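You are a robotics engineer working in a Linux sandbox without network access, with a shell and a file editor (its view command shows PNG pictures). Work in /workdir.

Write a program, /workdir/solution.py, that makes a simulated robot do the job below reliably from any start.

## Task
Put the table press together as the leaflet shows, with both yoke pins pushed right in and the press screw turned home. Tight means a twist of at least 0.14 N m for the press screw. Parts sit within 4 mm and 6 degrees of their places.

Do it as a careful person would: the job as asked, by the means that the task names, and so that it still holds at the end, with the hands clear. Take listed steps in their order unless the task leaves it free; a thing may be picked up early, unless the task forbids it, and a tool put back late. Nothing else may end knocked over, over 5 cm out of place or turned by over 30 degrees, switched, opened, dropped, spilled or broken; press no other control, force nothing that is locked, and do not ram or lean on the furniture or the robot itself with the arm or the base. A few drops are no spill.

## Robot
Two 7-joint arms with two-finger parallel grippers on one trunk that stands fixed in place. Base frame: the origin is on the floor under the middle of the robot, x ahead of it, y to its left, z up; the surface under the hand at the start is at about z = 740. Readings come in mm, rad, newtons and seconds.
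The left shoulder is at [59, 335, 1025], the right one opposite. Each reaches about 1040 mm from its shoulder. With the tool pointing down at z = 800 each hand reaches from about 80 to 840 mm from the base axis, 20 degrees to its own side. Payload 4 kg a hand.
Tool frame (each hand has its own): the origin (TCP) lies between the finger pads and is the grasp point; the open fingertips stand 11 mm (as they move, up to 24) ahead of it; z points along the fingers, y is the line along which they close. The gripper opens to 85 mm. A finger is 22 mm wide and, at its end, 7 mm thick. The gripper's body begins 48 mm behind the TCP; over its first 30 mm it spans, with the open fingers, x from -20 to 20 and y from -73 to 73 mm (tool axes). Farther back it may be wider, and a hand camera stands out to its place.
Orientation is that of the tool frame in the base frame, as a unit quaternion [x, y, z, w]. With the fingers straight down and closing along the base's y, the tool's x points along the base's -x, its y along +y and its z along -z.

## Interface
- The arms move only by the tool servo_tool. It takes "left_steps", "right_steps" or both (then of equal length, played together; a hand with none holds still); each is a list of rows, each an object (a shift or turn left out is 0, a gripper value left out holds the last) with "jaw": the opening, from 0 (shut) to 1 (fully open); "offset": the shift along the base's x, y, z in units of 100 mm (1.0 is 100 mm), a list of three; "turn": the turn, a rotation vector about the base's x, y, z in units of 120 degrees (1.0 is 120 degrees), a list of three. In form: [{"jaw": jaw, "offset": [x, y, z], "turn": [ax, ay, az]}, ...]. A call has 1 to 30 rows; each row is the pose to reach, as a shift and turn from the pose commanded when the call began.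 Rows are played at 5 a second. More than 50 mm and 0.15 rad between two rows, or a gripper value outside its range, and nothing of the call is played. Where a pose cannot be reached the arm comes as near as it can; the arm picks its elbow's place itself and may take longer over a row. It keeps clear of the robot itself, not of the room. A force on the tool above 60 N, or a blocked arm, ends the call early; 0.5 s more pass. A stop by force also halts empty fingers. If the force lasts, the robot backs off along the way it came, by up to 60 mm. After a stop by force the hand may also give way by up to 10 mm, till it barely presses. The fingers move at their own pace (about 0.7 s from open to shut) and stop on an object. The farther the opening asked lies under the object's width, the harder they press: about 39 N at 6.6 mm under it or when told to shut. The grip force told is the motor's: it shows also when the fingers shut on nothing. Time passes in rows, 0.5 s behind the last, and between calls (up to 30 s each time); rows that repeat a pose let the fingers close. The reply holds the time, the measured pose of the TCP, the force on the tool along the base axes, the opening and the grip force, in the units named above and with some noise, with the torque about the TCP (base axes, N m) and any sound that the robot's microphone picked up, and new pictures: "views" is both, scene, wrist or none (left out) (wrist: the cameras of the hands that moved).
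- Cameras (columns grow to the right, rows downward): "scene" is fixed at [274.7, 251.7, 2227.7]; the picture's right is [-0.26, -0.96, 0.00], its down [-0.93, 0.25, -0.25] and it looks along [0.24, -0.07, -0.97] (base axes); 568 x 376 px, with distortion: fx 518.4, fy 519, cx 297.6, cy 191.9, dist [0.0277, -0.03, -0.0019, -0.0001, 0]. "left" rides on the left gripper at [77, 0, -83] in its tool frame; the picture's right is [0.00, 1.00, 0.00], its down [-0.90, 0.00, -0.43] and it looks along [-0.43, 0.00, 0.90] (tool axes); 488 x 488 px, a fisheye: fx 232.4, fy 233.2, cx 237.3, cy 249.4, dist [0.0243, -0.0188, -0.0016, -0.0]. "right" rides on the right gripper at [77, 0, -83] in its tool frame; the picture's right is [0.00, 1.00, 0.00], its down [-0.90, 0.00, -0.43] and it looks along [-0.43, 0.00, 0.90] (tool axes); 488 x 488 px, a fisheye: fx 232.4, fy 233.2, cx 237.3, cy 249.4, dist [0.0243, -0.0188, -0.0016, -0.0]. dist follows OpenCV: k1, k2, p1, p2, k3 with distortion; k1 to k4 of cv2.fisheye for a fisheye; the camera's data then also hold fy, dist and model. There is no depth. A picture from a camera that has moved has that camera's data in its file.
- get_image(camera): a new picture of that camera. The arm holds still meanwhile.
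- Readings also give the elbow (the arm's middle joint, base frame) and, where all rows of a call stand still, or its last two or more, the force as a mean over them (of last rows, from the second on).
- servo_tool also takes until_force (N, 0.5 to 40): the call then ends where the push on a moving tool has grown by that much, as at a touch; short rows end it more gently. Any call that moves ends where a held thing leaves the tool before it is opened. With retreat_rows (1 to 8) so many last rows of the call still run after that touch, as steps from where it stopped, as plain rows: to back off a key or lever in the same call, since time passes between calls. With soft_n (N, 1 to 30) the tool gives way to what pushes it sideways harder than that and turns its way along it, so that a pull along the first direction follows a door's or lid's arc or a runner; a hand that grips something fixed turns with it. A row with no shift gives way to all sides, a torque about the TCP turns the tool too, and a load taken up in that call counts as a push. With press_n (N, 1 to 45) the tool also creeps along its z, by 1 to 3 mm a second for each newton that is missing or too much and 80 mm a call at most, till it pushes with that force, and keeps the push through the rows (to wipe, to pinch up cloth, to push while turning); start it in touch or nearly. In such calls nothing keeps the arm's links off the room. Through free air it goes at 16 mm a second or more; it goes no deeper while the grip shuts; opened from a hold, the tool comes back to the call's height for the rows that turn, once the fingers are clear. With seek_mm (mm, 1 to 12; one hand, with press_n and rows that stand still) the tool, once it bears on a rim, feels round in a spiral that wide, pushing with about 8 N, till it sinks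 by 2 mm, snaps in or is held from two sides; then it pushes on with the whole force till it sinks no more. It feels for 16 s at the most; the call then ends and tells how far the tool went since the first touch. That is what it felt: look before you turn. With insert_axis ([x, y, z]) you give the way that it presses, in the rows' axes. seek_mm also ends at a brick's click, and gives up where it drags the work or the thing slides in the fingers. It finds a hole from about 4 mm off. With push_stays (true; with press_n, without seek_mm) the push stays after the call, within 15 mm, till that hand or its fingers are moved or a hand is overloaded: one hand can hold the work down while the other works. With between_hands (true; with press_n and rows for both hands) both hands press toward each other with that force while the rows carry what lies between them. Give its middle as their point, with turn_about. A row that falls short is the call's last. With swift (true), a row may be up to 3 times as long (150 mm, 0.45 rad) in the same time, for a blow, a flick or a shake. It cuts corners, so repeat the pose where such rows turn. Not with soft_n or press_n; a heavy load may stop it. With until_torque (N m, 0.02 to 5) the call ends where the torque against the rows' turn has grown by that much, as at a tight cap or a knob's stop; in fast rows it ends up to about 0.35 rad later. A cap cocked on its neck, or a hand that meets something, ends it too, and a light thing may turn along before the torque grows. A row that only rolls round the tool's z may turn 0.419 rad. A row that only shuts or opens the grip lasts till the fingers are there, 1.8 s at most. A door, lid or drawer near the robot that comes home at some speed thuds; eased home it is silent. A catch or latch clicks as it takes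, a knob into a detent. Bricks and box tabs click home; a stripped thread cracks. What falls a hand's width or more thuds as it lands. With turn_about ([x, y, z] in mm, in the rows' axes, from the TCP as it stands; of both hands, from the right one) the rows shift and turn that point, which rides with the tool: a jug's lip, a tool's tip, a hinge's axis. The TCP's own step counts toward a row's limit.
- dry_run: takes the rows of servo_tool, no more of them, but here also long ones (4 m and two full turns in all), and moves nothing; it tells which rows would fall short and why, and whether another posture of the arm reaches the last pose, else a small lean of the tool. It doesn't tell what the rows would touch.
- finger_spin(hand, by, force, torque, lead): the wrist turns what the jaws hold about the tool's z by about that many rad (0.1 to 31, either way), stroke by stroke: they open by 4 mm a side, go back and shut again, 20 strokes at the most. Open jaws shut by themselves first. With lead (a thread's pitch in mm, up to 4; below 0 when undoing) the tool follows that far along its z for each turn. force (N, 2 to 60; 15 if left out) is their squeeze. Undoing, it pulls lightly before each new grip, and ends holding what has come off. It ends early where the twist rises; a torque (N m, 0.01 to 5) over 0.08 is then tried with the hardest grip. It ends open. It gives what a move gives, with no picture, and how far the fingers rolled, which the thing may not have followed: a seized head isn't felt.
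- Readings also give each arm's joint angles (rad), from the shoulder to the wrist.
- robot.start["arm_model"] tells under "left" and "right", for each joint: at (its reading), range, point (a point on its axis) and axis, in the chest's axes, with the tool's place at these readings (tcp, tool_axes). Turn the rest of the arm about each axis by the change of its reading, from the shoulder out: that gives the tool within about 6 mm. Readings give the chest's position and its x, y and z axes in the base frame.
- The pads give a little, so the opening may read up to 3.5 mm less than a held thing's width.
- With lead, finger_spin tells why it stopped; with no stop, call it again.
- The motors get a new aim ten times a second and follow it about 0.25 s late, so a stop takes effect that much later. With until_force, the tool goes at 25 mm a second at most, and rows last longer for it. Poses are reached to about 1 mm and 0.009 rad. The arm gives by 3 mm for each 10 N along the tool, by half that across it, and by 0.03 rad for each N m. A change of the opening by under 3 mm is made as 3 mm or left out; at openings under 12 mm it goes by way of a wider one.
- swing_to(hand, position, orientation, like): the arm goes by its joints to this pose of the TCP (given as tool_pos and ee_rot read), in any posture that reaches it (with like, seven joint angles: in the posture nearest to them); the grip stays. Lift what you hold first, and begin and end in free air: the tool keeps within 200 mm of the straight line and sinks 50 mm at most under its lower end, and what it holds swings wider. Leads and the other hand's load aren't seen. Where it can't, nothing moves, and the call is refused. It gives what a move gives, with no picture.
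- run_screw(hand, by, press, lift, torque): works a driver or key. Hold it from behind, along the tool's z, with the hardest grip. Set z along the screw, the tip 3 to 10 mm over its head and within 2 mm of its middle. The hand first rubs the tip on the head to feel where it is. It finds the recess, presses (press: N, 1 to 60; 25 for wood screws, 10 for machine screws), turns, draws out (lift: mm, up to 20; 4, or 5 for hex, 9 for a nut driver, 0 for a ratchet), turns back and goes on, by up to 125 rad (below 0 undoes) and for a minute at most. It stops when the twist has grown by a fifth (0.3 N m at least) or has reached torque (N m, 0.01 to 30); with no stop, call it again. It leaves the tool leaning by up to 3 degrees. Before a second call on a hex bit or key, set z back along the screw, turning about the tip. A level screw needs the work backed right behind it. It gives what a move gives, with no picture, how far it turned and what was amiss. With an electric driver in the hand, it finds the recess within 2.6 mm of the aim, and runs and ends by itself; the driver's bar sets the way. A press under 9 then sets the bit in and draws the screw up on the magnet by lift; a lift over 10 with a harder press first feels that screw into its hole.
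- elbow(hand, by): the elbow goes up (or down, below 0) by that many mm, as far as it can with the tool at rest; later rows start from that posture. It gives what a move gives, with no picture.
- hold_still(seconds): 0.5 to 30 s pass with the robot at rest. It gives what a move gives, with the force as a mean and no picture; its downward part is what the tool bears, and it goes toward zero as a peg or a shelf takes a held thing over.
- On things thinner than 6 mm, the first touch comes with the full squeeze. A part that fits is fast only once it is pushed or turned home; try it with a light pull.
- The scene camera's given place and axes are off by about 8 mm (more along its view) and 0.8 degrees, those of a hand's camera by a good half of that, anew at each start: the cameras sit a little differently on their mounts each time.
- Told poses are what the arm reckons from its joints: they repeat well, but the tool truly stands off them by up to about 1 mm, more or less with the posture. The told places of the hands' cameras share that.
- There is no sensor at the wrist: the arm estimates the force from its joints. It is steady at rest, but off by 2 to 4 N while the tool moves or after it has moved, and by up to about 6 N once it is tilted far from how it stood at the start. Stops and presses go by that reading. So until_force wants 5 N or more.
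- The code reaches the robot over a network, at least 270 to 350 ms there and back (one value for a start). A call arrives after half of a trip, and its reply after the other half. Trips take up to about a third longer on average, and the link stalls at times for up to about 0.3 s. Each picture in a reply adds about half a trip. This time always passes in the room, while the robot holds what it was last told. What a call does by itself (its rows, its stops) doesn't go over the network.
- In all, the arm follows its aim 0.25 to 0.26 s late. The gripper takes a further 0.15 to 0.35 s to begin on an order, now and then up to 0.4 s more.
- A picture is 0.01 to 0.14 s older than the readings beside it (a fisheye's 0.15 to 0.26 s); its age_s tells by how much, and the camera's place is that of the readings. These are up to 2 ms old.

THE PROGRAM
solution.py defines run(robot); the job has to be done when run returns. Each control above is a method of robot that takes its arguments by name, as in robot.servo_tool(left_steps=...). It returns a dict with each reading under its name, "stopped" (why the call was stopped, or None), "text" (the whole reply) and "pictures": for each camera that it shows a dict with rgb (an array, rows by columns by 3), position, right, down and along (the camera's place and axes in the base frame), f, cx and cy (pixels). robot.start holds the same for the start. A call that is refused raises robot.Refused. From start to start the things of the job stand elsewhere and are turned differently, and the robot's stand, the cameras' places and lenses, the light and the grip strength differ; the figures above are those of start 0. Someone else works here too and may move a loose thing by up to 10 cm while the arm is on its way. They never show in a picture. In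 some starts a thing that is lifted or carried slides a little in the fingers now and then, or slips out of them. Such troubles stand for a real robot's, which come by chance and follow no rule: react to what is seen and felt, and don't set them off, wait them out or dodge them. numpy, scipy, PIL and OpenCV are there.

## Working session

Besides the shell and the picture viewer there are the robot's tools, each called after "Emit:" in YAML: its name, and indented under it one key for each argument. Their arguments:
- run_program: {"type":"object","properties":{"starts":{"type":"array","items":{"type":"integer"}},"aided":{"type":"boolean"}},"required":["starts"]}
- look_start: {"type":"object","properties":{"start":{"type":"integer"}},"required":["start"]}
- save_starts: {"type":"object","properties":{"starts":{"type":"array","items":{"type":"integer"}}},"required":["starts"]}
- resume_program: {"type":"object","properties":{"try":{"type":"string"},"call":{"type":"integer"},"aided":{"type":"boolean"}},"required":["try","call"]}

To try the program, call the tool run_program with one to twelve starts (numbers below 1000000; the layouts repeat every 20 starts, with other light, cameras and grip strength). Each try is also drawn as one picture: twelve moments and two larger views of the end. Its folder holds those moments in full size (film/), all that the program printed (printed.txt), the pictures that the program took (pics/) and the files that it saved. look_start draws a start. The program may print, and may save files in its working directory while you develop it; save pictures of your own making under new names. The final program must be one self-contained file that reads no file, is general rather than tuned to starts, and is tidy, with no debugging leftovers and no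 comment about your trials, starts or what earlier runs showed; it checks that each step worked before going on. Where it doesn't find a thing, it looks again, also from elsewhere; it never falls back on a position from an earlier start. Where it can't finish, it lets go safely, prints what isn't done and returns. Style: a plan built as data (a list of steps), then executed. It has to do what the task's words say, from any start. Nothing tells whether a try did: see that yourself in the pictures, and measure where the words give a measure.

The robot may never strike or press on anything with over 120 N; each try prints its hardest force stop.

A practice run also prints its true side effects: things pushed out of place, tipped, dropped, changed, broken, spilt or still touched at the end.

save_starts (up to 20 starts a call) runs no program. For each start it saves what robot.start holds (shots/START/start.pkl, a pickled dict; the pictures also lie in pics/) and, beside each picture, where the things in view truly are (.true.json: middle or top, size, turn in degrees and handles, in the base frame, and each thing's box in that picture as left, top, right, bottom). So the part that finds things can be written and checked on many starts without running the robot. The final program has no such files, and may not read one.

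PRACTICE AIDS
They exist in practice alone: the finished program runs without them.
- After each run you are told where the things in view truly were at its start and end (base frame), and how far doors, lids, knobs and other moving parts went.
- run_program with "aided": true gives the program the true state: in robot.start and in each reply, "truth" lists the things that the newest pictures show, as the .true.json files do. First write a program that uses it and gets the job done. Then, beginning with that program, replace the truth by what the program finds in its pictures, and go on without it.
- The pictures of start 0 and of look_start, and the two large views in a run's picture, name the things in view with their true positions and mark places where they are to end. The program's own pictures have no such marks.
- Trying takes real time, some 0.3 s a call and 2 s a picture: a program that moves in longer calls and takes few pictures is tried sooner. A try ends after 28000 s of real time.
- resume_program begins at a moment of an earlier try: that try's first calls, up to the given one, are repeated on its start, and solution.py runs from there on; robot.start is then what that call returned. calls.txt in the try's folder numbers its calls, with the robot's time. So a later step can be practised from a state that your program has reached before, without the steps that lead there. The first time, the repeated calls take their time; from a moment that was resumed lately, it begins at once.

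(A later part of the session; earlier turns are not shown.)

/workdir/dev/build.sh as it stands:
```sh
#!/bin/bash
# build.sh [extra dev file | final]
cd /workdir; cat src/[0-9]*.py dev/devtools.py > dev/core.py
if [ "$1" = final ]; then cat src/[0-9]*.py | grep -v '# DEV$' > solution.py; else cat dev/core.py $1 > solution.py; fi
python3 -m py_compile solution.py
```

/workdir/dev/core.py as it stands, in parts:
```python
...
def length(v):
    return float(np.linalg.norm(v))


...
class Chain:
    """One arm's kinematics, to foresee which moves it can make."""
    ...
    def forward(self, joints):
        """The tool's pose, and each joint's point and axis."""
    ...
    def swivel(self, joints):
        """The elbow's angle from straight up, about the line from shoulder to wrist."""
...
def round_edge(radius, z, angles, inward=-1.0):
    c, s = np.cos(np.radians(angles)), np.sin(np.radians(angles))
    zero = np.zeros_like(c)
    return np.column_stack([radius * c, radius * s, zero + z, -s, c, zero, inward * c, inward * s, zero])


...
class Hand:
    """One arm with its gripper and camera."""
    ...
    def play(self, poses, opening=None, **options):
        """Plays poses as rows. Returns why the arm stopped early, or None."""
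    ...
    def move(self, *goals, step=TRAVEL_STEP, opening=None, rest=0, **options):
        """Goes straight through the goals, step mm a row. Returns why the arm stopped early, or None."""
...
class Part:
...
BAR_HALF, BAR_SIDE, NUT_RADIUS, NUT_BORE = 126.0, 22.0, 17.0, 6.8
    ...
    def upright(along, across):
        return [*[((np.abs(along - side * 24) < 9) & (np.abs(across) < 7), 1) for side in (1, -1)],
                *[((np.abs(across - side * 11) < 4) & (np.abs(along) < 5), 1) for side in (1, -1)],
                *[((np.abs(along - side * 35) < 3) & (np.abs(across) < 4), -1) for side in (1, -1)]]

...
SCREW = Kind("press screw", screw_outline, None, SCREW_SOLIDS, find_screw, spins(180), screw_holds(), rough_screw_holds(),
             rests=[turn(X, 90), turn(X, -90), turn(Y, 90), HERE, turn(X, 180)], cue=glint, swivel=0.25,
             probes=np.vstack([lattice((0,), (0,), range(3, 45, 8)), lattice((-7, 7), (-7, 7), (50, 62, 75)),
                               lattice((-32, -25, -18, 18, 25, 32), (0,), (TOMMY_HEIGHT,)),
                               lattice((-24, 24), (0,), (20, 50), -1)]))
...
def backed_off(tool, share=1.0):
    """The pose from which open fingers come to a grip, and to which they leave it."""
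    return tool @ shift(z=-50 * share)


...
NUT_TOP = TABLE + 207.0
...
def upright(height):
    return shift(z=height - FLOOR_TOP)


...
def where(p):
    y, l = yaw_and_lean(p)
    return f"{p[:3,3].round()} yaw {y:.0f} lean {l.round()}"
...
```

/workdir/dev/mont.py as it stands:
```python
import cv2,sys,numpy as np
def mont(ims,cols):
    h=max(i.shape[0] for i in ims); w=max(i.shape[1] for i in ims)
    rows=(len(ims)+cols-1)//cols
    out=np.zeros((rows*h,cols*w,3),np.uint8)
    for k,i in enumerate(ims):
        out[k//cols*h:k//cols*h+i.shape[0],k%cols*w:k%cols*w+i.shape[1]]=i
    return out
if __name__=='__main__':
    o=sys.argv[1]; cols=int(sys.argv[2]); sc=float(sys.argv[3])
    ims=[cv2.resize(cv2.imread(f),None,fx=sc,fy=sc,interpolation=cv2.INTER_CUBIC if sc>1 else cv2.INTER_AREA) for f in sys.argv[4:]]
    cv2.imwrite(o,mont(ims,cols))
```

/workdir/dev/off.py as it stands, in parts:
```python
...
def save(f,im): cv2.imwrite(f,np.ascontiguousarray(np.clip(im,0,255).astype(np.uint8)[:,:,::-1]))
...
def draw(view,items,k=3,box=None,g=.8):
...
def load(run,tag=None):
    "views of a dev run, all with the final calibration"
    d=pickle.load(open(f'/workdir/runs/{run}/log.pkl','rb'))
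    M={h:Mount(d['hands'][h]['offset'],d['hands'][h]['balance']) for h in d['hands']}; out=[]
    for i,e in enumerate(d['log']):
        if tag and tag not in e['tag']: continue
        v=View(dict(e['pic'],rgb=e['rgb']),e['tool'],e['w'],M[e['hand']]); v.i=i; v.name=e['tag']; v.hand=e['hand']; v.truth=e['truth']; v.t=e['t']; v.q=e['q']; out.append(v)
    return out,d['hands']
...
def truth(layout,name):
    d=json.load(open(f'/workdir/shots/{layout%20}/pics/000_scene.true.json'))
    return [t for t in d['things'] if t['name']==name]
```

```bash
cd /workdir; cp -r src bak/src_027; cat /tmp/reg22.txt; python3 dev/sumr.py 027 150 6; grep -n "STEP look closely" -A60 runs/027_start115/trace.txt | cut -c1-260
```

```text
022_start64 stave 12:r26 the hoop:l27 plate:l27 the yoke:r39 pin 1:l57 pin 2:l90
022_start65 stave 12:r27 the hoop:l28 plate:l27 the yoke:r24 pin 1:l52 pin 2:l53 the nut:r26
022_start66 stave 12:r28 the hoop:l28 plate:l27 the yoke:r39 pin 1:r51 pin 2:l98 the nut:l160
022_start67 stave 12:r44 the hoop:l29 plate:l40 the yoke:r47 pin 1:r51 pin 2:l98 the nut:l128
022_start68 stave 12:r29 the hoop:l25 plate:l27 the yoke:r25 pin 1:r61 pin 2:r66 the nut:r128
022_start69 stave 12:r26 the hoop:l25 plate:l27 the yoke:r22 pin 1:r48 pin 2:l51 the nut:r122
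022_start70 stave 12:r28 the hoop:l26 plate:l27 the yoke:r22 pin 1:l56 pin 2:l57 the nut:l142
022_start71 stave 12:?
022_start72 stave 12:r30 the hoop:l27 plate:l29 the yoke:r30 pin 1:l59 pin 2:l88 the nut:Dr262
022_start73 stave 12:r27 the hoop:l25 plate:l24 the yoke:r21 pin 1:r49 pin 2:l88 the nut:r118
022_start74 stave 12:r28 the hoop:l28 plate:l29 the yoke:r30 pin 1:r84 pin 2:l82
022_start75 stave 12:r28 the hoop:l29 plate:l29 the yoke:r30 pin 1:l65 pin 2:l60 the nut:r142
== 027_start112 stave:1,3,3,1,1,1,1,1,1,1,1,1 hoop:1 plate:1 yoke:1 pin:1,1 screw:6 swings 0 strokes 25 free 2 [['1.12', '0.02']]
    DETOUR press screw left cost 291 88 w 11.6 take [ 841. -153.  768.] yaw 146 lean [ 37. -26.] put [750. 235. 768.] yaw 90 lean [ -0. -45.]
    stray found press screw [747. 210. 754.] [-0.01 -1.   -0.03]
== 027_start113 stave:3,1,3,1,1,1,1,1,1,1,1,3 hoop:1 plate:0,1 yoke:1 pin:3,1 screw:1 swings 0 strokes 24 free 0 [['0.90', '-0.05']]
    T the pressing plate is not where it was
== 027_start114 stave:1,1,3,1,1,1,2,1,3,1,1,1 hoop:0,1 plate:1 yoke:1 pin:6,1 screw:1 swings 1 strokes 26 free 5 [['0.78', '0.05']]
    T the fingers missed the hoop: they stood 0.0 mm apart
    DETOUR press screw right cost 217 41 w 26.0 take [773. -80. 771.] yaw -133 lean [15. 27.] put [500. 368. 771.] yaw -135 lean [21. 21.]
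    stray found press screw [500. 370. 753.] [ 0.68  0.73 -0.  ]
== 027_start115 stave:3,1,6,3,1,3,1,1,1,12,7,1 hoop:1 plate:1 yoke:1 pin:1,1 screw:27 swings 0 strokes 0 free 0 []
    STOP servo_tool stopped in row 1 (right hand): the arm was blocked (hand on something outside); the commanded pose is now the measured one
    T the press screw is felt -4.1 mm off its place
    stray found press screw [515. 115. 858.] [-0. -0. -1.]
    stray found press screw [515. 115. 859.] [-0. -0. -1.]
    stray found press screw [515. 115. 859.] [-0.  0. -1.]
    stray found press screw [515. 116. 859.] [-0.  0. -1.]
== 027_start116 stave:1,3,1,1,3,1,1,6,1,1,1,1 hoop:1 plate:1 yoke:1 pin:3,1 screw:8 swings 0 strokes 24 free 2 [['0.98', '0.02']]
== 027_start117 stave:3,1,1,3,1,1,1,31,2,1,1,1 hoop:1 plate:1 yoke:1 pin:4,3 screw:1 swings 0 strokes 25 free 0 [['0.90', '0.05']]
    DETOUR press screw right cost 243 74 w 11.6 take [ 491. -267.  773.] yaw 77 lean [18. -4.] put [608. -17. 773.] yaw 135 lean [14. 14.]
    stray found press screw [621. -18. 753.] [ 0.71 -0.71  0.  ]
== 027_start118 stave:1,2,1,3,1,0,1,1,1,6,1,1,2 hoop:1 plate:1 yoke:1 pin:1,1 screw:1 swings 0 strokes 24 free 3 [['0.70', '-0.23']]
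    SLIP stave [400. 248. 930.] yaw 139 lean [-0. -0.] from [344.31 395.28 796.  ]
    stray found stave [388. 285. 790.] [-0.  0.  1.]
== 027_start119 stave:1,2,1,1,1,1,1,1,3,1,1,1 hoop:1 plate:1 yoke:1 pin:1,1 screw:1 swings 1 strokes 25 free 0 [['0.47', '-0.06']]
    DETOUR press screw right cost 252 88 w 11.0 take [ 659. -201.  767.] yaw 180 lean [-8.  0.] put [ 747. -210.  771.] yaw 180 lean [-0. -0.]
    stray found press screw [ 722. -182.  753.] [ 0. -1. -0.]
== 027_start120 stave:1,1,2,2,1,2,1,1,1,1,1,1 hoop:0,1 plate:1 yoke:1 pin:1,1 screw:1 swings 0 strokes 25 free 0 [['0.90', '0.04']]
    T the fingers missed the hoop: they stood 36.0 mm apart
== 027_start121 stave:1,1,1,1,1,1,1,1,1,1,1,1 hoop:1 plate:1 yoke:1 pin:1,1 screw:3 swings 0 strokes 25 free 3 [['0.75', '0.04']]
== 027_start122 stave:1,1,1,3,2,1,7,6,1,3,1,1 hoop:1 plate:1 yoke:1 pin:1,1 screw:6 swings 0 strokes 24 free 1 [['0.72', '-0.05']]
== 027_start123 stave:1,1,1,1,1,1,1,1,1,1,1,6 hoop:1 plate:1 yoke:1 pin:1,1 screw:4 swings 0 strokes 23 free 2 [['0.37', '-0.13']]
196:STEP look closely at the press screw 1085 call 466
197-     screw 0.50/0.67 [ 826. -179.  752.] 0.25/0.48 [ 691. -204.  740.]U 0.23/0.37 [ 665. -147.  742.]U
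198-  found press screw [ 826. -179.  752.] [-0.62  0.78 -0.01]
199-STEP put the press screw into the nut 1112 call 475
200-JOB press screw right cost 142 44 w 26.0 take [ 791. -136.  768.] yaw -52 lean [ 20. -23.] put [524. 122. 980.] yaw -180 lean [60.  0.]
201-  pre #59 0.59 59 [ 0.5 -0.  -1.2] [-0.  0. -0.]
202-  at [-0.03  0.51  0.15] [-0.3 -1.6  0.7]
203-  hover [0.9 0.5 2. ] 40.7 25.9 [ 1.57  0.67  0.67  1.62  0.95  0.64 -1.82]
204-  held #60 0.65 64 [ 0.2  0.7 -1.2] [0.1 0.7 0.6]
205-  peck [0. 0.] 3.4
206-  peck [-0.65 -1.13] 3.5
207-  peck [ 0.65 -1.13] 3.6
208-  peck [1.3 0. ] 3.8
209-  peck [0.65 1.13] 3.6
210-  peck [-0.65  1.13] 3.9
211-  peck [-1.3  0. ] 3.8
212-  hover [ 1.   0.6 -0.3] 40.8 25.9 [ 1.58  0.68  0.68  1.62  0.94  0.64 -1.83]
213-  held #61 0.77 75 [-0.2 -0.  -2.3] [0.  0.3 0.2]
214-  peck [0. 0.] 3.4
215-  peck [-0.65 -1.13] 3.6
216-  peck [ 0.65 -1.13] 3.6
217-  peck [1.3 0. ] 3.7
218-  peck [0.65 1.13] 3.5
219-  peck [-0.65  1.13] 3.4
220-  peck [-1.3  0. ] 3.6
221-  peck [-1.95 -1.13] 3.6
222-  peck [ 0.   -2.25] 3.7
223-  peck [ 1.95 -1.13] 3.8
224-  peck [1.95 1.13] 3.6
225-  peck [0.   2.25] 3.6
226-  peck [-1.95  1.13] 3.4
227-  peck [-1.3  -2.25] 3.6
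228-  peck [ 1.3  -2.25] 3.7
229-  peck [2.6 0. ] 3.9
230-  peck [1.3  2.25] 3.9
231-  peck [-1.3   2.25] 3.6
232-  peck [-2.6  0. ] 3.6
233-  hover [-0.6  2.3 -0.6] 40.8 25.7 [ 1.59  0.68  0.7   1.62  0.91  0.63 -1.82]
234-  held #62 0.88 86 [ 0.   5.6 -1.8] [ 4.9 -0.2  0.1]
235-  peck [0. 0.] 7.7 then 22.4/22.0 [-2.1  0.9  9.4] [-0.15 -0.85 -0.17]
236-   STOP servo_tool stopped in row 1 (right hand): the arm was blocked (hand on something outside); the commanded pose is now the measured one
237-  press -4.1 [0.2 1.7 2. ]
238-TROUBLE put the press screw into the nut the press screw is felt -4.1 mm off its place
239-STEP put the press screw into the nut 1334 call 581
240-     stray press screw 0.45/181 [515. 115. 859.] 0.48/194 [515. 116. 859.] 0.46/205 [515. 115. 860.]
241-     stray press screw 0.44/239 [515. 115. 858.] 0.43/236 [515. 115. 858.] 0.43/236 [515. 115. 858.]
242-  stray found press screw [515. 115. 858.] [-0. -0. -1.]
243-DRAG press screw left [503. 115. 919.] yaw 105 lean [30.  0.] [-6.84 18.79  0.  ]
244-  touch True [-0.35 -0.27  3.74]
245-     stray press screw 0.46/262 [515. 115. 858.] 0.51/267 [516. 115. 859.] 0.46/261 [515. 115. 858.]
246-  stray found press screw [515. 115. 858.] [-0. -0. -1.]
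247-DRAG press screw right [503. 115. 919.] yaw -75 lean [30. -0.] [-6.84 18.79  0.  ]
248-  touch True [-1.06  0.01  4.74]
249-     stray press screw 0.49/274 [515. 115. 859.] 0.49/274 [515. 115. 859.] 0.49/272 [515. 115. 859.]
250-  stray found press screw [515. 115. 859.] [-0. -0. -1.]
251-DRAG press screw right [503. 115. 920.] yaw 120 lean [30.  0.] [-6.84 18.79  0.  ]
252-  touch True [-0.65  0.49  3.84]
253-     stray press screw 0.52/293 [515. 115. 859.] 0.51/288 [515. 115. 859.] 0.50/283 [515. 115. 859.]
254-  stray found press screw [515. 115. 859.] [-0.  0. -1.]
255-DRAG press screw right [503. 115. 919.] yaw -60 lean [30. -0.] [-6.84 18.79  0.  ]
256-  touch True [-0.17  0.26  4.31]
```

View /workdir/runs/027_start115/film.png

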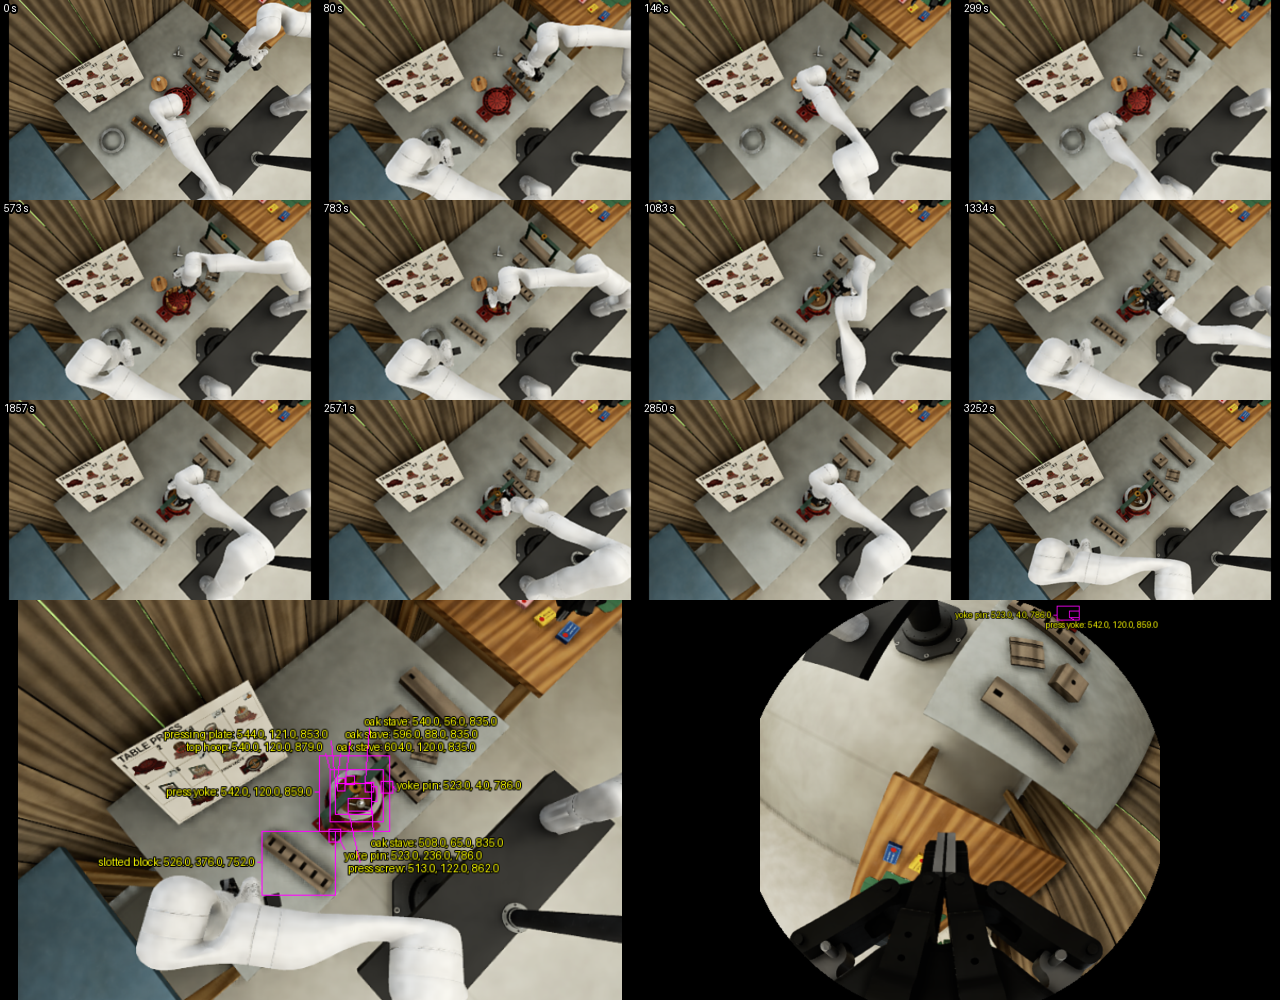

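```bash
cd /workdir && cat > /tmp/v.py <<'E'
import sys; sys.path.insert(0,'/workdir/dev')
from off import *
vs,H=load('027_start115')
ims=[]
for i in (59,60,61,62):
    v=vs[i]
    if 'held' in v.truth:
        g,f=v.truth['held']; items=[(v.tool@f,SCREW.outline),(H[v.hand]['base']@upright(NUT_TOP),round_edge(NUT_BORE,0,np.arange(0,360,15)))]
        print(f.round(2))
    else:
        g,f=v.truth['pre']; items=[(f,SCREW.outline)]
    ims.append(draw(v,items,k=3,box=200))
save('v/a.png',mont(ims,2))
E
python3 /tmp/v.py; sed -n 570,583p runs/027_start115/calls.txt | cut -c1-250; sed -n 476,490p runs/027_start115/calls.txt | cut -c1-250
```

```text
[[ -0.02  -0.5    0.87 -41.19]
 [ -1.     0.01  -0.01  -0.2 ]
 [ -0.    -0.87  -0.5   41.36]
 [  0.     0.     0.     1.  ]]
[[ -0.02  -0.5    0.87 -41.1 ]
 [ -1.     0.01  -0.02  -0.02]
 [ -0.    -0.87  -0.5   41.35]
 [  0.     0.     0.     1.  ]]
[[ -0.02  -0.42   0.91 -43.58]
 [ -1.     0.01  -0.01  -0.01]
 [ -0.01  -0.91  -0.42  36.32]
 [  0.     0.     0.     1.  ]]
570 1313.0 s servo_tool
571 1314.7 s servo_tool
572 1315.8 s servo_tool
573 1319.3 s servo_tool
574 1321.5 s servo_tool
575 1323.8 s servo_tool
576 1324.9 s servo_tool
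577 1325.9 s servo_tool
578 1327.4 s servo_tool
579 1329.2 s servo_tool
580 1332.5 s servo_tool
581 1334.2 s servo_tool
582 1340.7 s servo_tool
583 1344.8 s servo_tool
476 1122.9 s servo_tool
477 1126.0 s servo_tool
478 1127.3 s servo_tool
479 1130.4 s servo_tool
480 1132.3 s servo_tool
481 1133.3 s servo_tool
482 1135.4 s servo_tool
483 1141.1 s servo_tool
484 1142.1 s servo_tool
485 1143.4 s servo_tool
486 1144.4 s servo_tool
487 1148.2 s servo_tool
488 1149.7 s servo_tool
489 1150.7 s servo_tool
490 1154.2 s servo_tool
```

View /workdir/v/a.png

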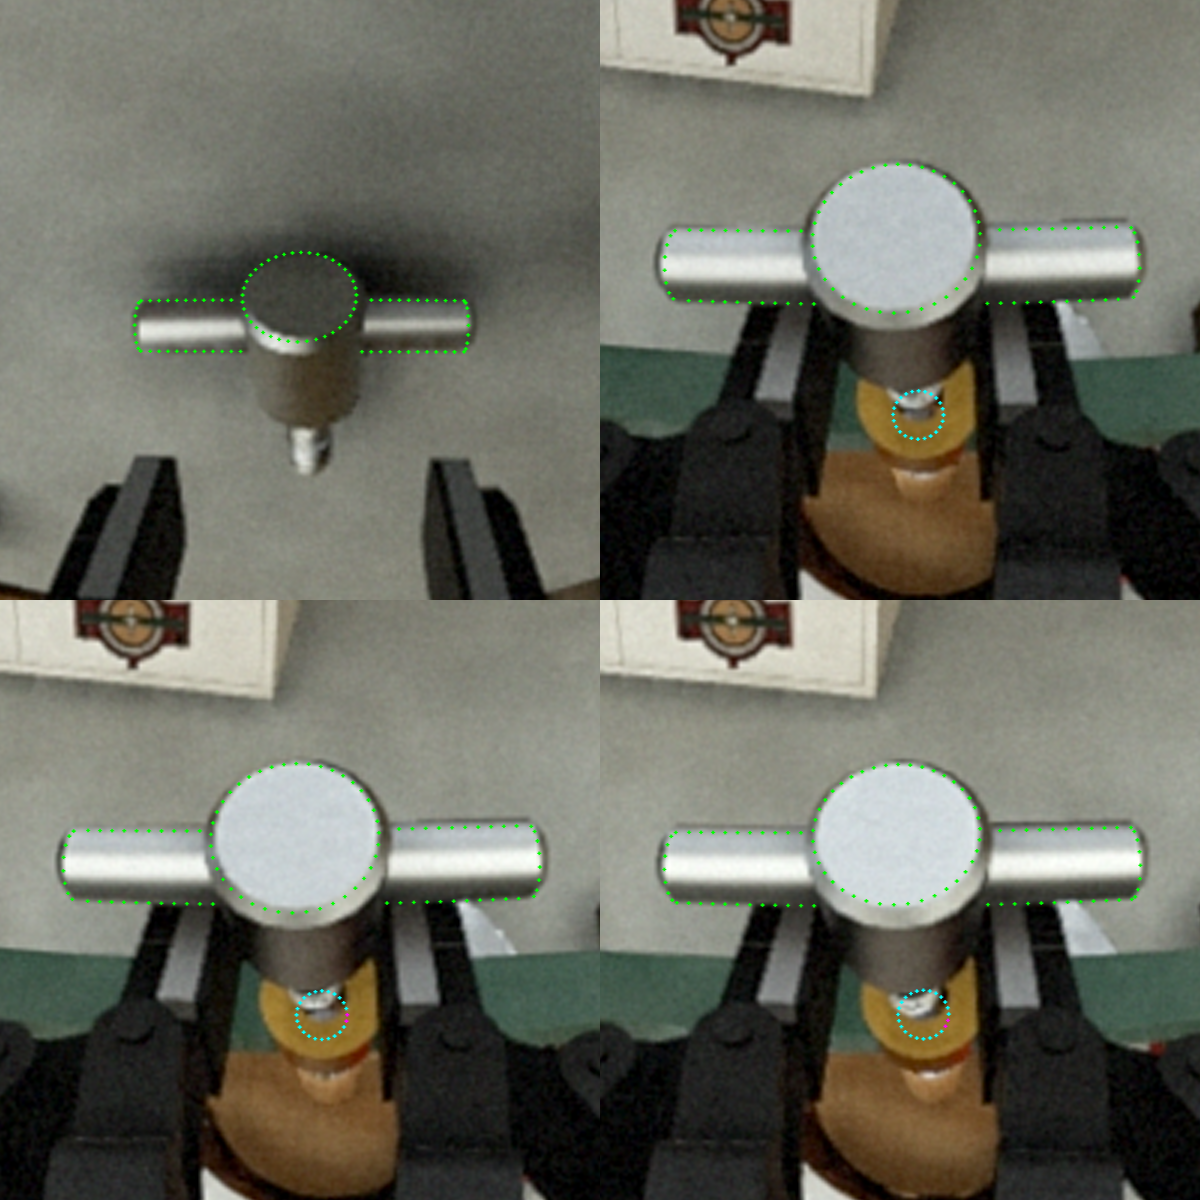

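```bash
cd /workdir && cat dev/embed.py; cat > /tmp/r.py <<'E'

def run(robot):
    h = Hand(robot, "right")
    print(robot.start["text"][:900])
    def show(tag):
        r = robot.get_image(camera="right"); r2 = robot.get_image(camera="scene")
        print(tag, h.at, h.force, h.opening)
    show("start")
    h.play([h.pose] * 2, 42); print(h.reply["text"][:700])
    h.play([h.pose]); print(h.reply["text"][:700])
    show("open")
    print(h.move(backed_off(h.pose, 0.25), step=15)); print(h.reply["text"][:900])
    show("back")
    print(h.move(backed_off(h.pose, 0.25), step=15)); print(h.reply["text"][:900])
    show("back2")
E
dev/build.sh /tmp/r.py; grep -h -A40 "JOB press screw" runs/027*/trace.txt | grep -E "JOB press|held|peck" | cut -c1-150 | awk '/peck/{n++; if(n>2 && $0 !~ /then/) next} /JOB/{n=0} {print}'
```

```text
"embed.py run step-name [nth] : prints RESUME literal; the call number goes to stderr"
import sys,pickle,base64,zlib
d=pickle.load(open(f'/workdir/runs/{sys.argv[1]}/log.pkl','rb'))
p=[p for p in d['points'] if sys.argv[2] in p['step']][int(sys.argv[3]) if len(sys.argv)>3 else 0]
print(p['step'],'call',p['call'],file=sys.stderr)
print('RESUME = pickle.loads(__import__("zlib").decompress(__import__("base64").b64decode("%s")))'%base64.b64encode(zlib.compress(pickle.dumps(p))).decode())
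JOB press screw left cost 125 29 w 26.0 take [744. 203. 769.] yaw -91 lean [12.  2.] put [575.  66. 971.] yaw 15 lean [87. 23.]
  held #65 0.66 51 [-0.3 -0.1  2.5] [ 0.1  0.2 -0. ]
  peck [0. 0.] 0.8
  peck [-0.65 -1.13] 0.6
  peck [-0.65  1.13] 7.6 then 26.1/22.0 [-0.9  1.2 -0.9] [ 0.61 -0.27 -4.09]
JOB press screw right cost 118 32 w 26.0 take [626. -38. 768.] yaw 114 lean [-3. 10.] put [376. 166. 974.] yaw -165 lean [77. 21.]
  held #65 0.58 80 [-0.4 -1.2 -2.7] [ 0. -0. -0.]
  peck [0. 0.] 8.1 then 26.0/22.0 [-0.3 -1.  -0.3] [ 0.11  0.15 -4.07]
JOB press screw left cost 114 32 w 26.0 take [506. 376. 768.] yaw -133 lean [-7. -7.] put [583.  83. 974.] yaw 120 lean [ 40. -69.]
  held #70 0.46 62 [-0.4 -1.1 -1.5] [ 0.   0.  -0.1]
  peck [0. 0.] 8.4 then 25.9/22.0 [ 0.9 -2.6 -2.8] [ 0.21  0.66 -4.02]
JOB press screw right cost 142 44 w 26.0 take [ 791. -136.  768.] yaw -52 lean [ 20. -23.] put [524. 122. 980.] yaw -180 lean [60.  0.]
  held #60 0.65 64 [ 0.2  0.7 -1.2] [0.1 0.7 0.6]
  peck [0. 0.] 3.4
  peck [-0.65 -1.13] 3.5
  held #61 0.77 75 [-0.2 -0.  -2.3] [0.  0.3 0.2]
  held #62 0.88 86 [ 0.   5.6 -1.8] [ 4.9 -0.2  0.1]
  peck [0. 0.] 7.7 then 22.4/22.0 [-2.1  0.9  9.4] [-0.15 -0.85 -0.17]
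JOB press screw right cost 133 47 w 26.0 take [ 728. -265.  772.] yaw 78 lean [ 7. 20.] put [474. 110. 978.] yaw -150 lean [61. 35.]
  held #60 0.62 61 [-0.1 -0.9 -1.4] [ 0.  -0.  -0.1]
  peck [0. 0.] 3.3
  peck [-0.65 -1.13] 3.4
  held #61 0.57 77 [-0.5  4.3 -2.4] [ 5.  -0.2 -0.3]
  peck [0. 0.] 8.1 then 26.1/22.0 [-5.2  0.4 -6.3] [ 0.02  0.58 -4.07]
JOB press screw right cost 118 32 w 26.0 take [627. -24. 768.] yaw 135 lean [-7.  7.] put [425.  71. 974.] yaw 180 lean [80. -0.]
  held #66 0.43 58 [ 0.9 -0.6 -1. ] [-0.1 -0.1  0.1]
  peck [0. 0.] 7.6 then 26.4/22.0 [ 0.  -0.6 -2.7] [-0.07 -0.08 -4.4 ]
JOB press screw right cost 119 32 w 26.0 take [676. -39. 767.] yaw -55 lean [ 7. -7.] put [426. 117. 974.] yaw -165 lean [77. 21.]
  held #69 0.69 94 [ 0.5 -0.6 -2.2] [-0.   0.2  0.2]
  peck [0. 0.] 8.4 then 25.9/22.0 [-0.7  0.7 -1.5] [ 0.83  0.02 -3.88]
JOB press screw right cost 118 32 w 26.0 take [ 722. -190.  768.] yaw 90 lean [-0. 10.] put [475. 166. 974.] yaw -165 lean [77. 21.]
  held #65 0.43 59 [-1.5  0.  -2.3] [-0.   0.7  0.1]
  peck [0. 0.] 8.6 then 26.1/22.0 [-0.1  4.9  1.5] [-0.07 -0.22 -4.13]
JOB press screw right cost 64 18 w 26.0 take [ 818. -116.  824.] yaw 173 lean [20. -3.] put [ 583.  119. 1007.] yaw -165 lean [19.  5.]
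  held #65 0.45 35 [ 1.7 -0.   1.1] [ 0. -0. -0.]
  peck [0. 0.] 8.4 then 26.4/22.0 [-0.7 -1.2 -0.4] [ 0.24 -0.39 -4.4 ]
JOB press screw right cost 42 3 w 26.0 take [ 581. -152.  819.] yaw 172 lean [10. -1.] put [ 487.  170. 1002.] yaw 180 lean [10. -0.]
  held #60 0.45 39 [ 0.7  0.2 -0.3] [-0.1  0.  -0.2]
  peck [0. 0.] 4.0
  peck [-0.65 -1.13] 4.2
  peck [ 0.65 -1.13] 10.7 then 29.1/22.0 [ 0.4  1.4 -0.4] [ 0.31 -1.4  -7.11]
JOB press screw right cost 27 0 w 26.0 take [ 651. -208.  813.] yaw -112 lean [-0. -0.] put [ 440.   71. 1002.] yaw -165 lean [-0. -0.]
  held #60 0.60 47 [ 1.5 -0.2  0.8] [ 0.1 -0.   0.2]
  peck [0. 0.] 2.7
  peck [-0.65 -1.13] 2.8
  peck [-0.65  1.13] 10.4 then 27.2/22.0 [-2.9 -1.   0.1] [ 1.42  0.91 -5.22]
JOB press screw right cost 128 41 w 26.0 take [790. -47. 769.] yaw -139 lean [15. 13.] put [572. 171. 977.] yaw -0 lean [70. -0.]
  held #60 0.85 62 [ 0.  -1.1  0.6] [0.  0.1 0. ]
  peck [0. 0.] 1.2
  peck [-0.65 -1.13] 0.9
  peck [1.3 0. ] 8.0 then 25.0/22.0 [0.7 4.9 2.4] [-0.14  1.34 -3.09]
```

Emit:
resume_program:
  try: "027_start115"
  call: 574

```text
start 115: the program ran to its end; ended at 1331 s after 12 calls; force stops 0; side effects: press screw is still touched; picture: runs/028_start115/film.png
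truly, at the start (base frame, mm): oak stave middle [422.0, 358.0, 796.0], turned -80.0 degrees; oak stave middle [464.0, 365.0, 796.0], turned -80.0 degrees; oak stave middle [505.0, 372.0, 796.0], turned -80.0 degrees; oak stave middle [547.0, 379.0, 796.0], turned -80.0 degrees; oak stave middle [588.0, 386.0, 796.0], turned -80.0 degrees; oak stave middle [629.0, 393.0, 796.0], turned -80.0 degrees; oak stave middle [419.0, -67.0, 796.0], turned -92.0 degrees; oak stave middle [461.0, -69.0, 796.0], turned -92.0 degrees; oak stave middle [503.0, -70.0, 796.0], turned -92.0 degrees; oak stave middle [545.0, -72.0, 796.0], turned -92.0 degrees; oak stave middle [587.0, -73.0, 796.0], turned -92.0 degrees; oak stave middle [629.0, -75.0, 796.0], turned -92.0 degrees; yoke pin middle [500.0, -178.0, 758.0], turned -59.0 degrees; yoke pin middle [523.0, -216.0, 758.0], turned -59.0 degrees; top hoop middle [639.0, 581.0, 749.0], turned -35.0 degrees; pressing plate middle [715.0, 115.0, 787.0], turned 157.0 degrees
truly, at the end (base frame, mm): oak stave middle [572.0, 175.0, 835.0], turned -30.0 degrees; oak stave middle [604.0, 120.0, 835.0], turned 90.0 degrees; oak stave middle [508.0, 175.0, 835.0], turned 30.0 degrees; oak stave middle [596.0, 152.0, 835.0], turned -60.0 degrees; oak stave middle [595.0, 88.0, 835.0], turned 60.0 degrees; oak stave middle [540.0, 184.0, 835.0], turned 0.0 degrees; oak stave middle [485.0, 152.0, 835.0], turned -119.0 degrees; oak stave middle [508.0, 65.0, 835.0], turned 150.0 degrees; oak stave middle [485.0, 88.0, 835.0], turned 119.0 degrees; oak stave middle [540.0, 56.0, 835.0], turned -180.0 degrees; oak stave middle [572.0, 64.0, 835.0], turned -150.0 degrees; oak stave middle [476.0, 120.0, 835.0], turned -90.0 degrees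; yoke pin middle [523.0, 4.0, 786.0], turned -90.0 degrees; yoke pin middle [523.0, 236.0, 786.0], turned -92.0 degrees; top hoop middle [542.0, 119.0, 879.0], turned -64.0 degrees; pressing plate middle [542.0, 120.0, 854.0], turned 68.0 degrees
 [0.839, -0.01, 0.544, -0.005]
right_ft_force: [-1.1, 0.7, 1.5]
right_mean force: [-1.31, 0.72, 1.26]
right_moment: [0.04, 0.11, -0.07]
right_grip_width: 42.5
right_grasp_force: 0.1
right_joint angles: [1.651, 0.834, 0.768, 1.712, 1.154, 0.553, -2.203]
right_elbow: [42.1, -16.0, 1304.1]
right joints allow a 
open [525.1 120.8 978.6] [-1.1  0.7  1.5] 42.5
stopped in row 1 (right hand): the arm was blocked (hand on something outside); the commanded pose is now the measured one
t: 1327.8
left_tool_pos: [479.7, 520.3, 1149.7]
left_ee_rot: [-0.503, 0.864, 0.002, 0.004]
left_ft_force: [0.4, 0.1, 0.5]
left_moment: [-0.04, 0.05, -0.07]
left_grip_width: 0.0
left_grasp_force: 30.1
left_joint angles: [-0.667, 0.386, -0.414, 1.077, 0.159, 1.7, 2.393]
left_elbow: [178.9, 430.9, 1415.8]
right_tool_pos: [525.1, 120.8, 978.6]
right_ee_rot: [0.839, -0.01, 0.544, -0.005]
right_ft_force: [-1.5, 0.8, 1.4]
right_moment: [0.03, 0.09, -0.06]
right_grip_width: 42.5
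right_grasp_force: 0.0
right_joint angles: [1.651, 0.834, 0.768, 1.712, 1.154, 0.553, -2.203]
right_elbow: [42.1, -16.0, 1304.1]
right joints allow a turn about the tool's z of: [0.0, -5.411]
chest position: [0.1, 0.1, 1024.8]
chest axes: [[1.0, 0.0, 0.0], [0.0, 1.0, 0.0], [0.0, 0.0, 1.0]]
stops so far: 1
stopped in row 1 (right hand): the arm was blocked (hand on something outside); the commanded pose is now the measure
back [525.1 120.8 978.6] [-1.5  0.8  1.4] 42.5
stopped in row 1 (right hand): the arm was blocked (hand on something outside); the commanded pose is now the measured one
t: 1329.8
left_tool_pos: [479.7, 520.2, 1149.7]
left_ee_rot: [-0.503, 0.864, 0.002, 0.004]
left_ft_force: [0.3, 0.0, 0.6]
left_moment: [-0.03, 0.05, -0.08]
left_grip_width: 0.0
left_grasp_force: 29.7
left_joint angles: [-0.667, 0.386, -0.414, 1.077, 0.159, 1.7, 2.393]
left_elbow: [178.9, 430.9, 1415.8]
right_tool_pos: [525.1, 120.8, 978.6]
right_ee_rot: [0.839, -0.01, 0.544, -0.005]
right_ft_force: [-1.2, 0.8, 1.2]
right_moment: [0.04, 0.08, -0.07]
right_grip_width: 42.5
right_grasp_force: 0.1
right_joint angles: [1.651, 0.834, 0.768, 1.712, 1.154, 0.553, -2.203]
right_elbow: [42.1, -16.0, 1304.1]
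right joints allow a turn about the tool's z of: [0.0, -5.411]
chest position: [0.1, 0.1, 1024.8]
chest axes: [[1.0, 0.0, 0.0], [0.0, 1.0, 0.0], [0.0, 0.0, 1.0]]
stops so far: 2
stopped in row 1 (right hand): the arm was blocked (hand on something outside); the commanded pose is now the measure
back2 [525.1 120.8 978.6] [-1.2  0.8  1.2] 42.5
```

```bash
cd /workdir && cat src/20_chain.py; grep -l "blocked" runs/02[0-7]*/trace.txt | xargs grep -c blocked; grep -h "hover" runs/02[2-7]*/trace.txt | python3 -c "
import sys,re,pickle
sys.path.insert(0,'dev')
from core import *
st=pickle.load(open('shots/0/start.pkl','rb'))
print({k:[j['range'] for j in v['joints']] if 'joints' in v else v.keys() for k,v in st['arm_model'].items()})
"
```

```text
# ---------------------------------------------------------------- the arms

WRIST_BEHIND_TCP = 309.5
EASY_REACH = (300.0, 712.0)
OTHER_ARM = 230.0               # how far the wrist keeps from the other shoulder


class Chain:
    """One arm's kinematics, to foresee which moves it can make."""

    def __init__(self, start, name):
        model = start["arm_model"][name]
        chest = pose(start["chest position"], np.array(start["chest axes"]).T)
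        self.zero = np.array(model["at"])
        self.low, self.high = np.array(model["range"]).T
        self.points = apply(chest, model["point"])
        self.axes = unit(np.array(model["axis"]) @ chest[:3, :3].T)
        self.tool = chest @ frame(model["tcp"], model["tool_axes"][0], model["tool_axes"][2])
        self.shoulder = np.array([*self.points[0][:2], self.points[1][2]])

    def forward(self, joints):
        """The tool's pose, and each joint's point and axis."""
        axes, origin = np.eye(3), np.zeros(3)
        points, directions = np.empty((7, 3)), np.empty((7, 3))
        for i in range(7):
            points[i] = axes @ self.points[i] + origin
            directions[i] = axes @ self.axes[i]
            axes = axes @ rotation(self.axes[i] * (joints[i] - self.zero[i]))
            origin = points[i] - axes @ self.points[i]
        return pose(origin, axes) @ self.tool, points, directions

    def follow(self, joints, poses):
        """The joint angles along a row of near poses; None if the arm cannot follow."""
        joints, track = np.array(joints, float), []
        for goal in poses:
            for _ in range(8):
                tool, points, axes = self.forward(joints)
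                error = np.r_[(goal[:3, 3] - tool[:3, 3]) / 300, rotvec(goal[:3, :3] @ tool[:3, :3].T)]
                if length(error) < 0.004:
                    break
                jacobian = np.vstack([np.cross(axes, tool[:3, 3] - points).T / 300, axes.T])
                joints = joints + jacobian.T @ np.linalg.solve(jacobian @ jacobian.T + 1e-3 * np.eye(6), error)
            else:
                return None
            track.append(joints)
        return np.array(track)

    def room(self, joints):
        """How far, in rad, the joints stay from their ends."""
        return float(np.minimum(joints - self.low, self.high - joints).min())

    def strain(self, tool):
        """By how many mm a pose lies outside the arm's easy reach."""
        wrist = tool[:3, 3] - WRIST_BEHIND_TCP * tool[:3, 2]
        distance = length(wrist - self.shoulder)
        return max(0.0, distance - EASY_REACH[1], EASY_REACH[0] - distance,
                   OTHER_ARM - length((wrist - self.shoulder * (1, -1, 1))[:2]))

    def swivel(self, joints):
        """The elbow's angle from straight up, about the line from shoulder to wrist."""
        points = self.forward(joints)[1]
        line = unit(points[5] - self.shoulder)
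        up = unit(Z - line * line[2])
        elbow = points[3] - self.shoulder
        return float(np.degrees(np.arctan2(np.cross(up, elbow) @ line, up @ elbow)))
runs/020_start51/trace.txt:1
runs/022_start67/trace.txt:1
runs/027_start115/trace.txt:1
{'left': dict_keys(['at', 'range', 'point', 'axis', 'slides', 'tcp', 'tool_axes']), 'right': dict_keys(['at', 'range', 'point', 'axis', 'slides', 'tcp', 'tool_axes'])}
```

View /workdir/runs/028_start115/film.png

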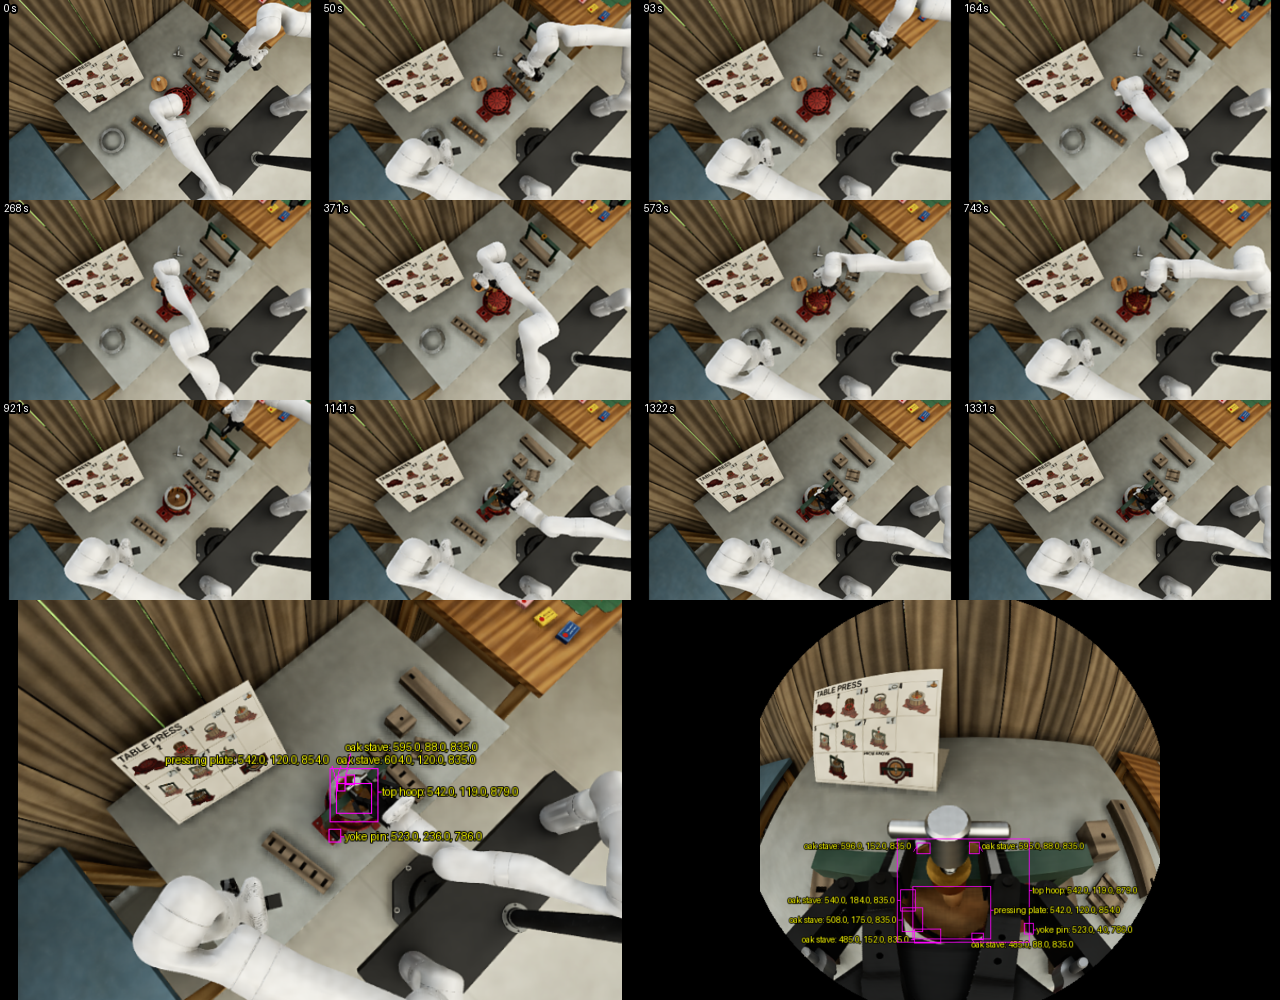

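```bash
cd /workdir && grep -B8 -A3 blocked runs/020_start51/trace.txt runs/022_start67/trace.txt | cut -c1-220; cat > /tmp/el.py <<'E'
import sys; sys.path.insert(0,'/workdir/dev')
from off import *
out=[]
for r in sorted(glob.glob('/workdir/runs/02[2357]_*')):
    run=r.split('/')[-1]; n=int(run.split('start')[1])
    st=pickle.load(open(f'/workdir/shots/{n%20}/start.pkl','rb')); C={h:Chain(st,h) for h in ('left','right')}
    for i,e in enumerate(pickle.load(open(r+'/log.pkl','rb'))['log']):
        c=C[e['hand']]; P=c.forward(e['q'])[1]; s=1 if e['hand']=='left' else -1
        out.append((length(P[3][:2]-(-60,0)),run,i,e['tag'],e['hand'],P[3].round(),round(s*c.swivel(e['q'])),where(e['tool'])))
out.sort(key=lambda o:o[0])
for o in out[:30]: print(*o)
print(C['right'].forward([1.651, 0.834, 0.768, 1.712, 1.154, 0.553, -2.203])[1])
E
python3 /tmp/el.py
```

```text
runs/020_start51/trace.txt-  peck 5 [-0.7   1.21] 2.3
runs/020_start51/trace.txt-  peck 6 [-1.4  0. ] 2.6
runs/020_start51/trace.txt-  peck 7 [-2.1  -1.21] 2.9
runs/020_start51/trace.txt-  peck 8 [ 0.   -2.42] 0.8
runs/020_start51/trace.txt-  peck 9 [ 2.1  -1.21] 0.6
runs/020_start51/trace.txt-  peck 10 [2.1  1.21] 0.7
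runs/020_start51/trace.txt-  peck 11 [0.   2.42] 0.3
runs/020_start51/trace.txt-  peck 12 [-2.1   1.21] 7.7 then 18.5/21.6 [-0.4  2.  10.8] [ 1.9  -0.58  3.13]
runs/020_start51/trace.txt:   STOP servo_tool stopped in row 1 (right hand): the arm was blocked; the commanded pose is now the measured one
runs/020_start51/trace.txt-  peck 13 [-1.4  -2.42] 16.7 then 17.4/21.6 [1.4 1.8 0.5] [ 2.06 -0.26  4.22]
runs/020_start51/trace.txt-  peck 14 [ 1.4  -2.42] 0.2
runs/020_start51/trace.txt-  peck 15 [2.8 0. ] 0.4
--
runs/022_start67/trace.txt-  stroke 26.0 [591. 170. 985.] yaw 170 lean [ 0. -0.] now 0.01 [-1.2 -0.8  1. ] -0.127 stopped in row 4 (le
runs/022_start67/trace.txt-    tighten free
runs/022_start67/trace.txt-  stroke 26.0 [590. 170. 985.] yaw -150 lean [0. 0.] now -0.09 [-0.6  1.2  6.2] -0.766 None
runs/022_start67/trace.txt-  stroke 26.0 [590. 170. 984.] yaw 158 lean [-0.  0.] now -0.12 [-1.1  0.1  1.4] 0.061 stopped in row 10 (l
runs/022_start67/trace.txt-    tighten free
runs/022_start67/trace.txt-  stroke 26.0 [590. 170. 985.] yaw -162 lean [-0. -0.] now -0.02 [-0.7  1.1  5.5] -0.567 None
runs/022_start67/trace.txt-  stroke 26.4 [590. 168. 984.] yaw 108 lean [ 0. -1.] now 0.43 [-0.3 -1.5  5. ] 0.836 None
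runs/022_start67/trace.txt-  stroke 56.0 [590. 171. 979.] yaw -103 lean [-1. -0.] now 1.99 [-0.6 -2.1  1.8] -1.499 stopped in row 10 (l
runs/022_start67/trace.txt:   STOP servo_tool stopped in row 12 (left hand): the arm was blocked; the commanded pose is now the measured one
runs/022_start67/trace.txt-    tighten [590. 170. 978.] yaw -108 lean [-0.  0.] 3.74 open 0.07
runs/022_start67/trace.txt-  press -0.6 [-0.3  0.4  7.1]
runs/022_start67/trace.txt-END real 1525 cpu 65
105.67461570748135 022_start69 56 held press screw right [  40.   34. 1236.] 21 [ 428.   78. 1018.] yaw 151 lean [ 78. -44.]
115.02172070823255 022_start66 70 held press screw left [  55.    0. 1286.] 31 [ 472.  209. 1018.] yaw 34 lean [74. 51.]
118.7482713584572 022_start70 66 held press screw right [  47.   52. 1201.] 22 [ 427.  127. 1017.] yaw 150 lean [ 78. -45.]
125.51176586768227 027_start113 65 held press screw right [  49.  -62. 1349.] 5 [ 376.  166. 1020.] yaw -165 lean [77. 21.]
127.80640823000589 022_start66 71 held press screw left [  67.  -11. 1271.] 29 [ 470.  208. 1018.] yaw 34 lean [78. 53.]
128.51165682768053 027_start119 65 held press screw right [  61.  -43. 1333.] 16 [ 476.  165. 1020.] yaw -165 lean [77. 20.]
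136.05909562566214 027_start115 62 held press screw right [  62.  -61. 1348.] 24 [ 524.  122. 1026.] yaw 179 lean [60. -0.]
138.7337690956854 027_start115 61 held press screw right [  64.  -62. 1349.] 23 [ 524.  122. 1026.] yaw 179 lean [60. -0.]
142.54141091608832 027_start115 60 held press screw right [  67.  -64. 1351.] 23 [ 524.  122. 1027.] yaw -180 lean [60.  0.]
145.88526746190726 027_start112 65 held press screw left [  85.  -11. 1270.] 33 [ 575.   66. 1019.] yaw 15 lean [87. 23.]
146.9869958879558 022_start72 64 held press screw right [  76.   56. 1192.] 46 [ 576.   79. 1020.] yaw 151 lean [ 70. -39.]
158.2896242467361 022_start75 62 held press screw right [  96.   29. 1241.] 36 [ 526.  128. 1027.] yaw 150 lean [ 54. -31.]
162.0296806266663 022_start75 61 held press screw right [ 100.   25. 1248.] 35 [ 527.  127. 1028.] yaw 150 lean [ 52. -30.]
169.82064499090228 022_start66 72 held press screw left [ 109.  -12. 1265.] 23 [ 473.  210. 1015.] yaw 35 lean [81. 55.]
172.21445555059424 027_start117 66 held press screw right [  97.  -70. 1354.] 0 [ 426.   71. 1020.] yaw 180 lean [80. -0.]
194.21958420058377 023_start90 48 examine stave left [  88.  126. 1392.] 39 [301. 294. 921.] yaw -82 lean [0. 0.]
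205.17629013826144 027_start116 60 held press screw right [  90. -140. 1399.] 12 [ 473.  110. 1025.] yaw -150 lean [60. 35.]
207.82240704614668 025_start111 56 held press screw right [ 122. -100. 1372.] 2 [ 476.  164. 1023.] yaw 15 lean [67. 18.]
209.7884273185053 023_start90 44 pre stave left [ 141.   60. 1337.] 60 [309. 320. 969.] yaw -79 lean [0. 0.]
211.22694854795208 027_start116 61 held press screw right [  97. -141. 1399.] 11 [ 473.  110. 1024.] yaw -149 lean [61. 35.]
229.97497119387015 023_start90 43 pre stave left [  66.  192. 1423.] 27 [316. 316. 968.] yaw -159 lean [ 0. -0.]
232.60129241836822 023_start79 290 examine pin left [ 145.  110. 1373.] 23 [379.  57. 862.] yaw -114 lean [-0.  0.]
244.9664297473626 022_start66 78 held press screw left [ 176.   65. 1330.] 4 [ 472.  211. 1017.] yaw 29 lean [78. 44.]
250.5980168638194 022_start66 79 held press screw left [ 185.   51. 1313.] 4 [ 472.  212. 1016.] yaw 29 lean [81. 46.]
252.75177975715283 023_start79 286 lead pin left [ 132.  164. 1405.] 21 [399.  99. 942.] yaw -111 lean [ 0. -0.]
262.242425244245 023_start78 121 held press screw right [ 183.  -98. 1353.] -15 [ 424.  116. 1021.] yaw -166 lean [77. 20.]
265.11509542384334 022_start66 80 held press screw left [ 199.   55. 1311.] 1 [ 473.  212. 1016.] yaw 29 lean [81. 46.]
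268.3703511481766 027_start123 60 held press screw right [ 200.  -66. 1321.] -5 [ 571.  171. 1024.] yaw -0 lean [70. -0.]
272.5730680427295 023_start76 42 pre stave left [ 211.   31. 1280.] 18 [488.  27. 874.] yaw -110 lean [12. 33.]
273.04889385271724 027_start115 190 examine press screw left [ 209.   45. 1296.] 62 [ 510.  134. 1000.] yaw -98 lean [ 0. -0.]
[[  60.13 -329.88  896.3 ]
 [  65.5  -329.45 1024.7 ]
 [  59.24 -173.64 1166.09]
 [  41.97  -15.78 1304.17]
 [ 173.71   76.22 1171.31]
 [ 243.04  121.49 1105.28]
 [ 395.96  120.98 1036.95]]
```

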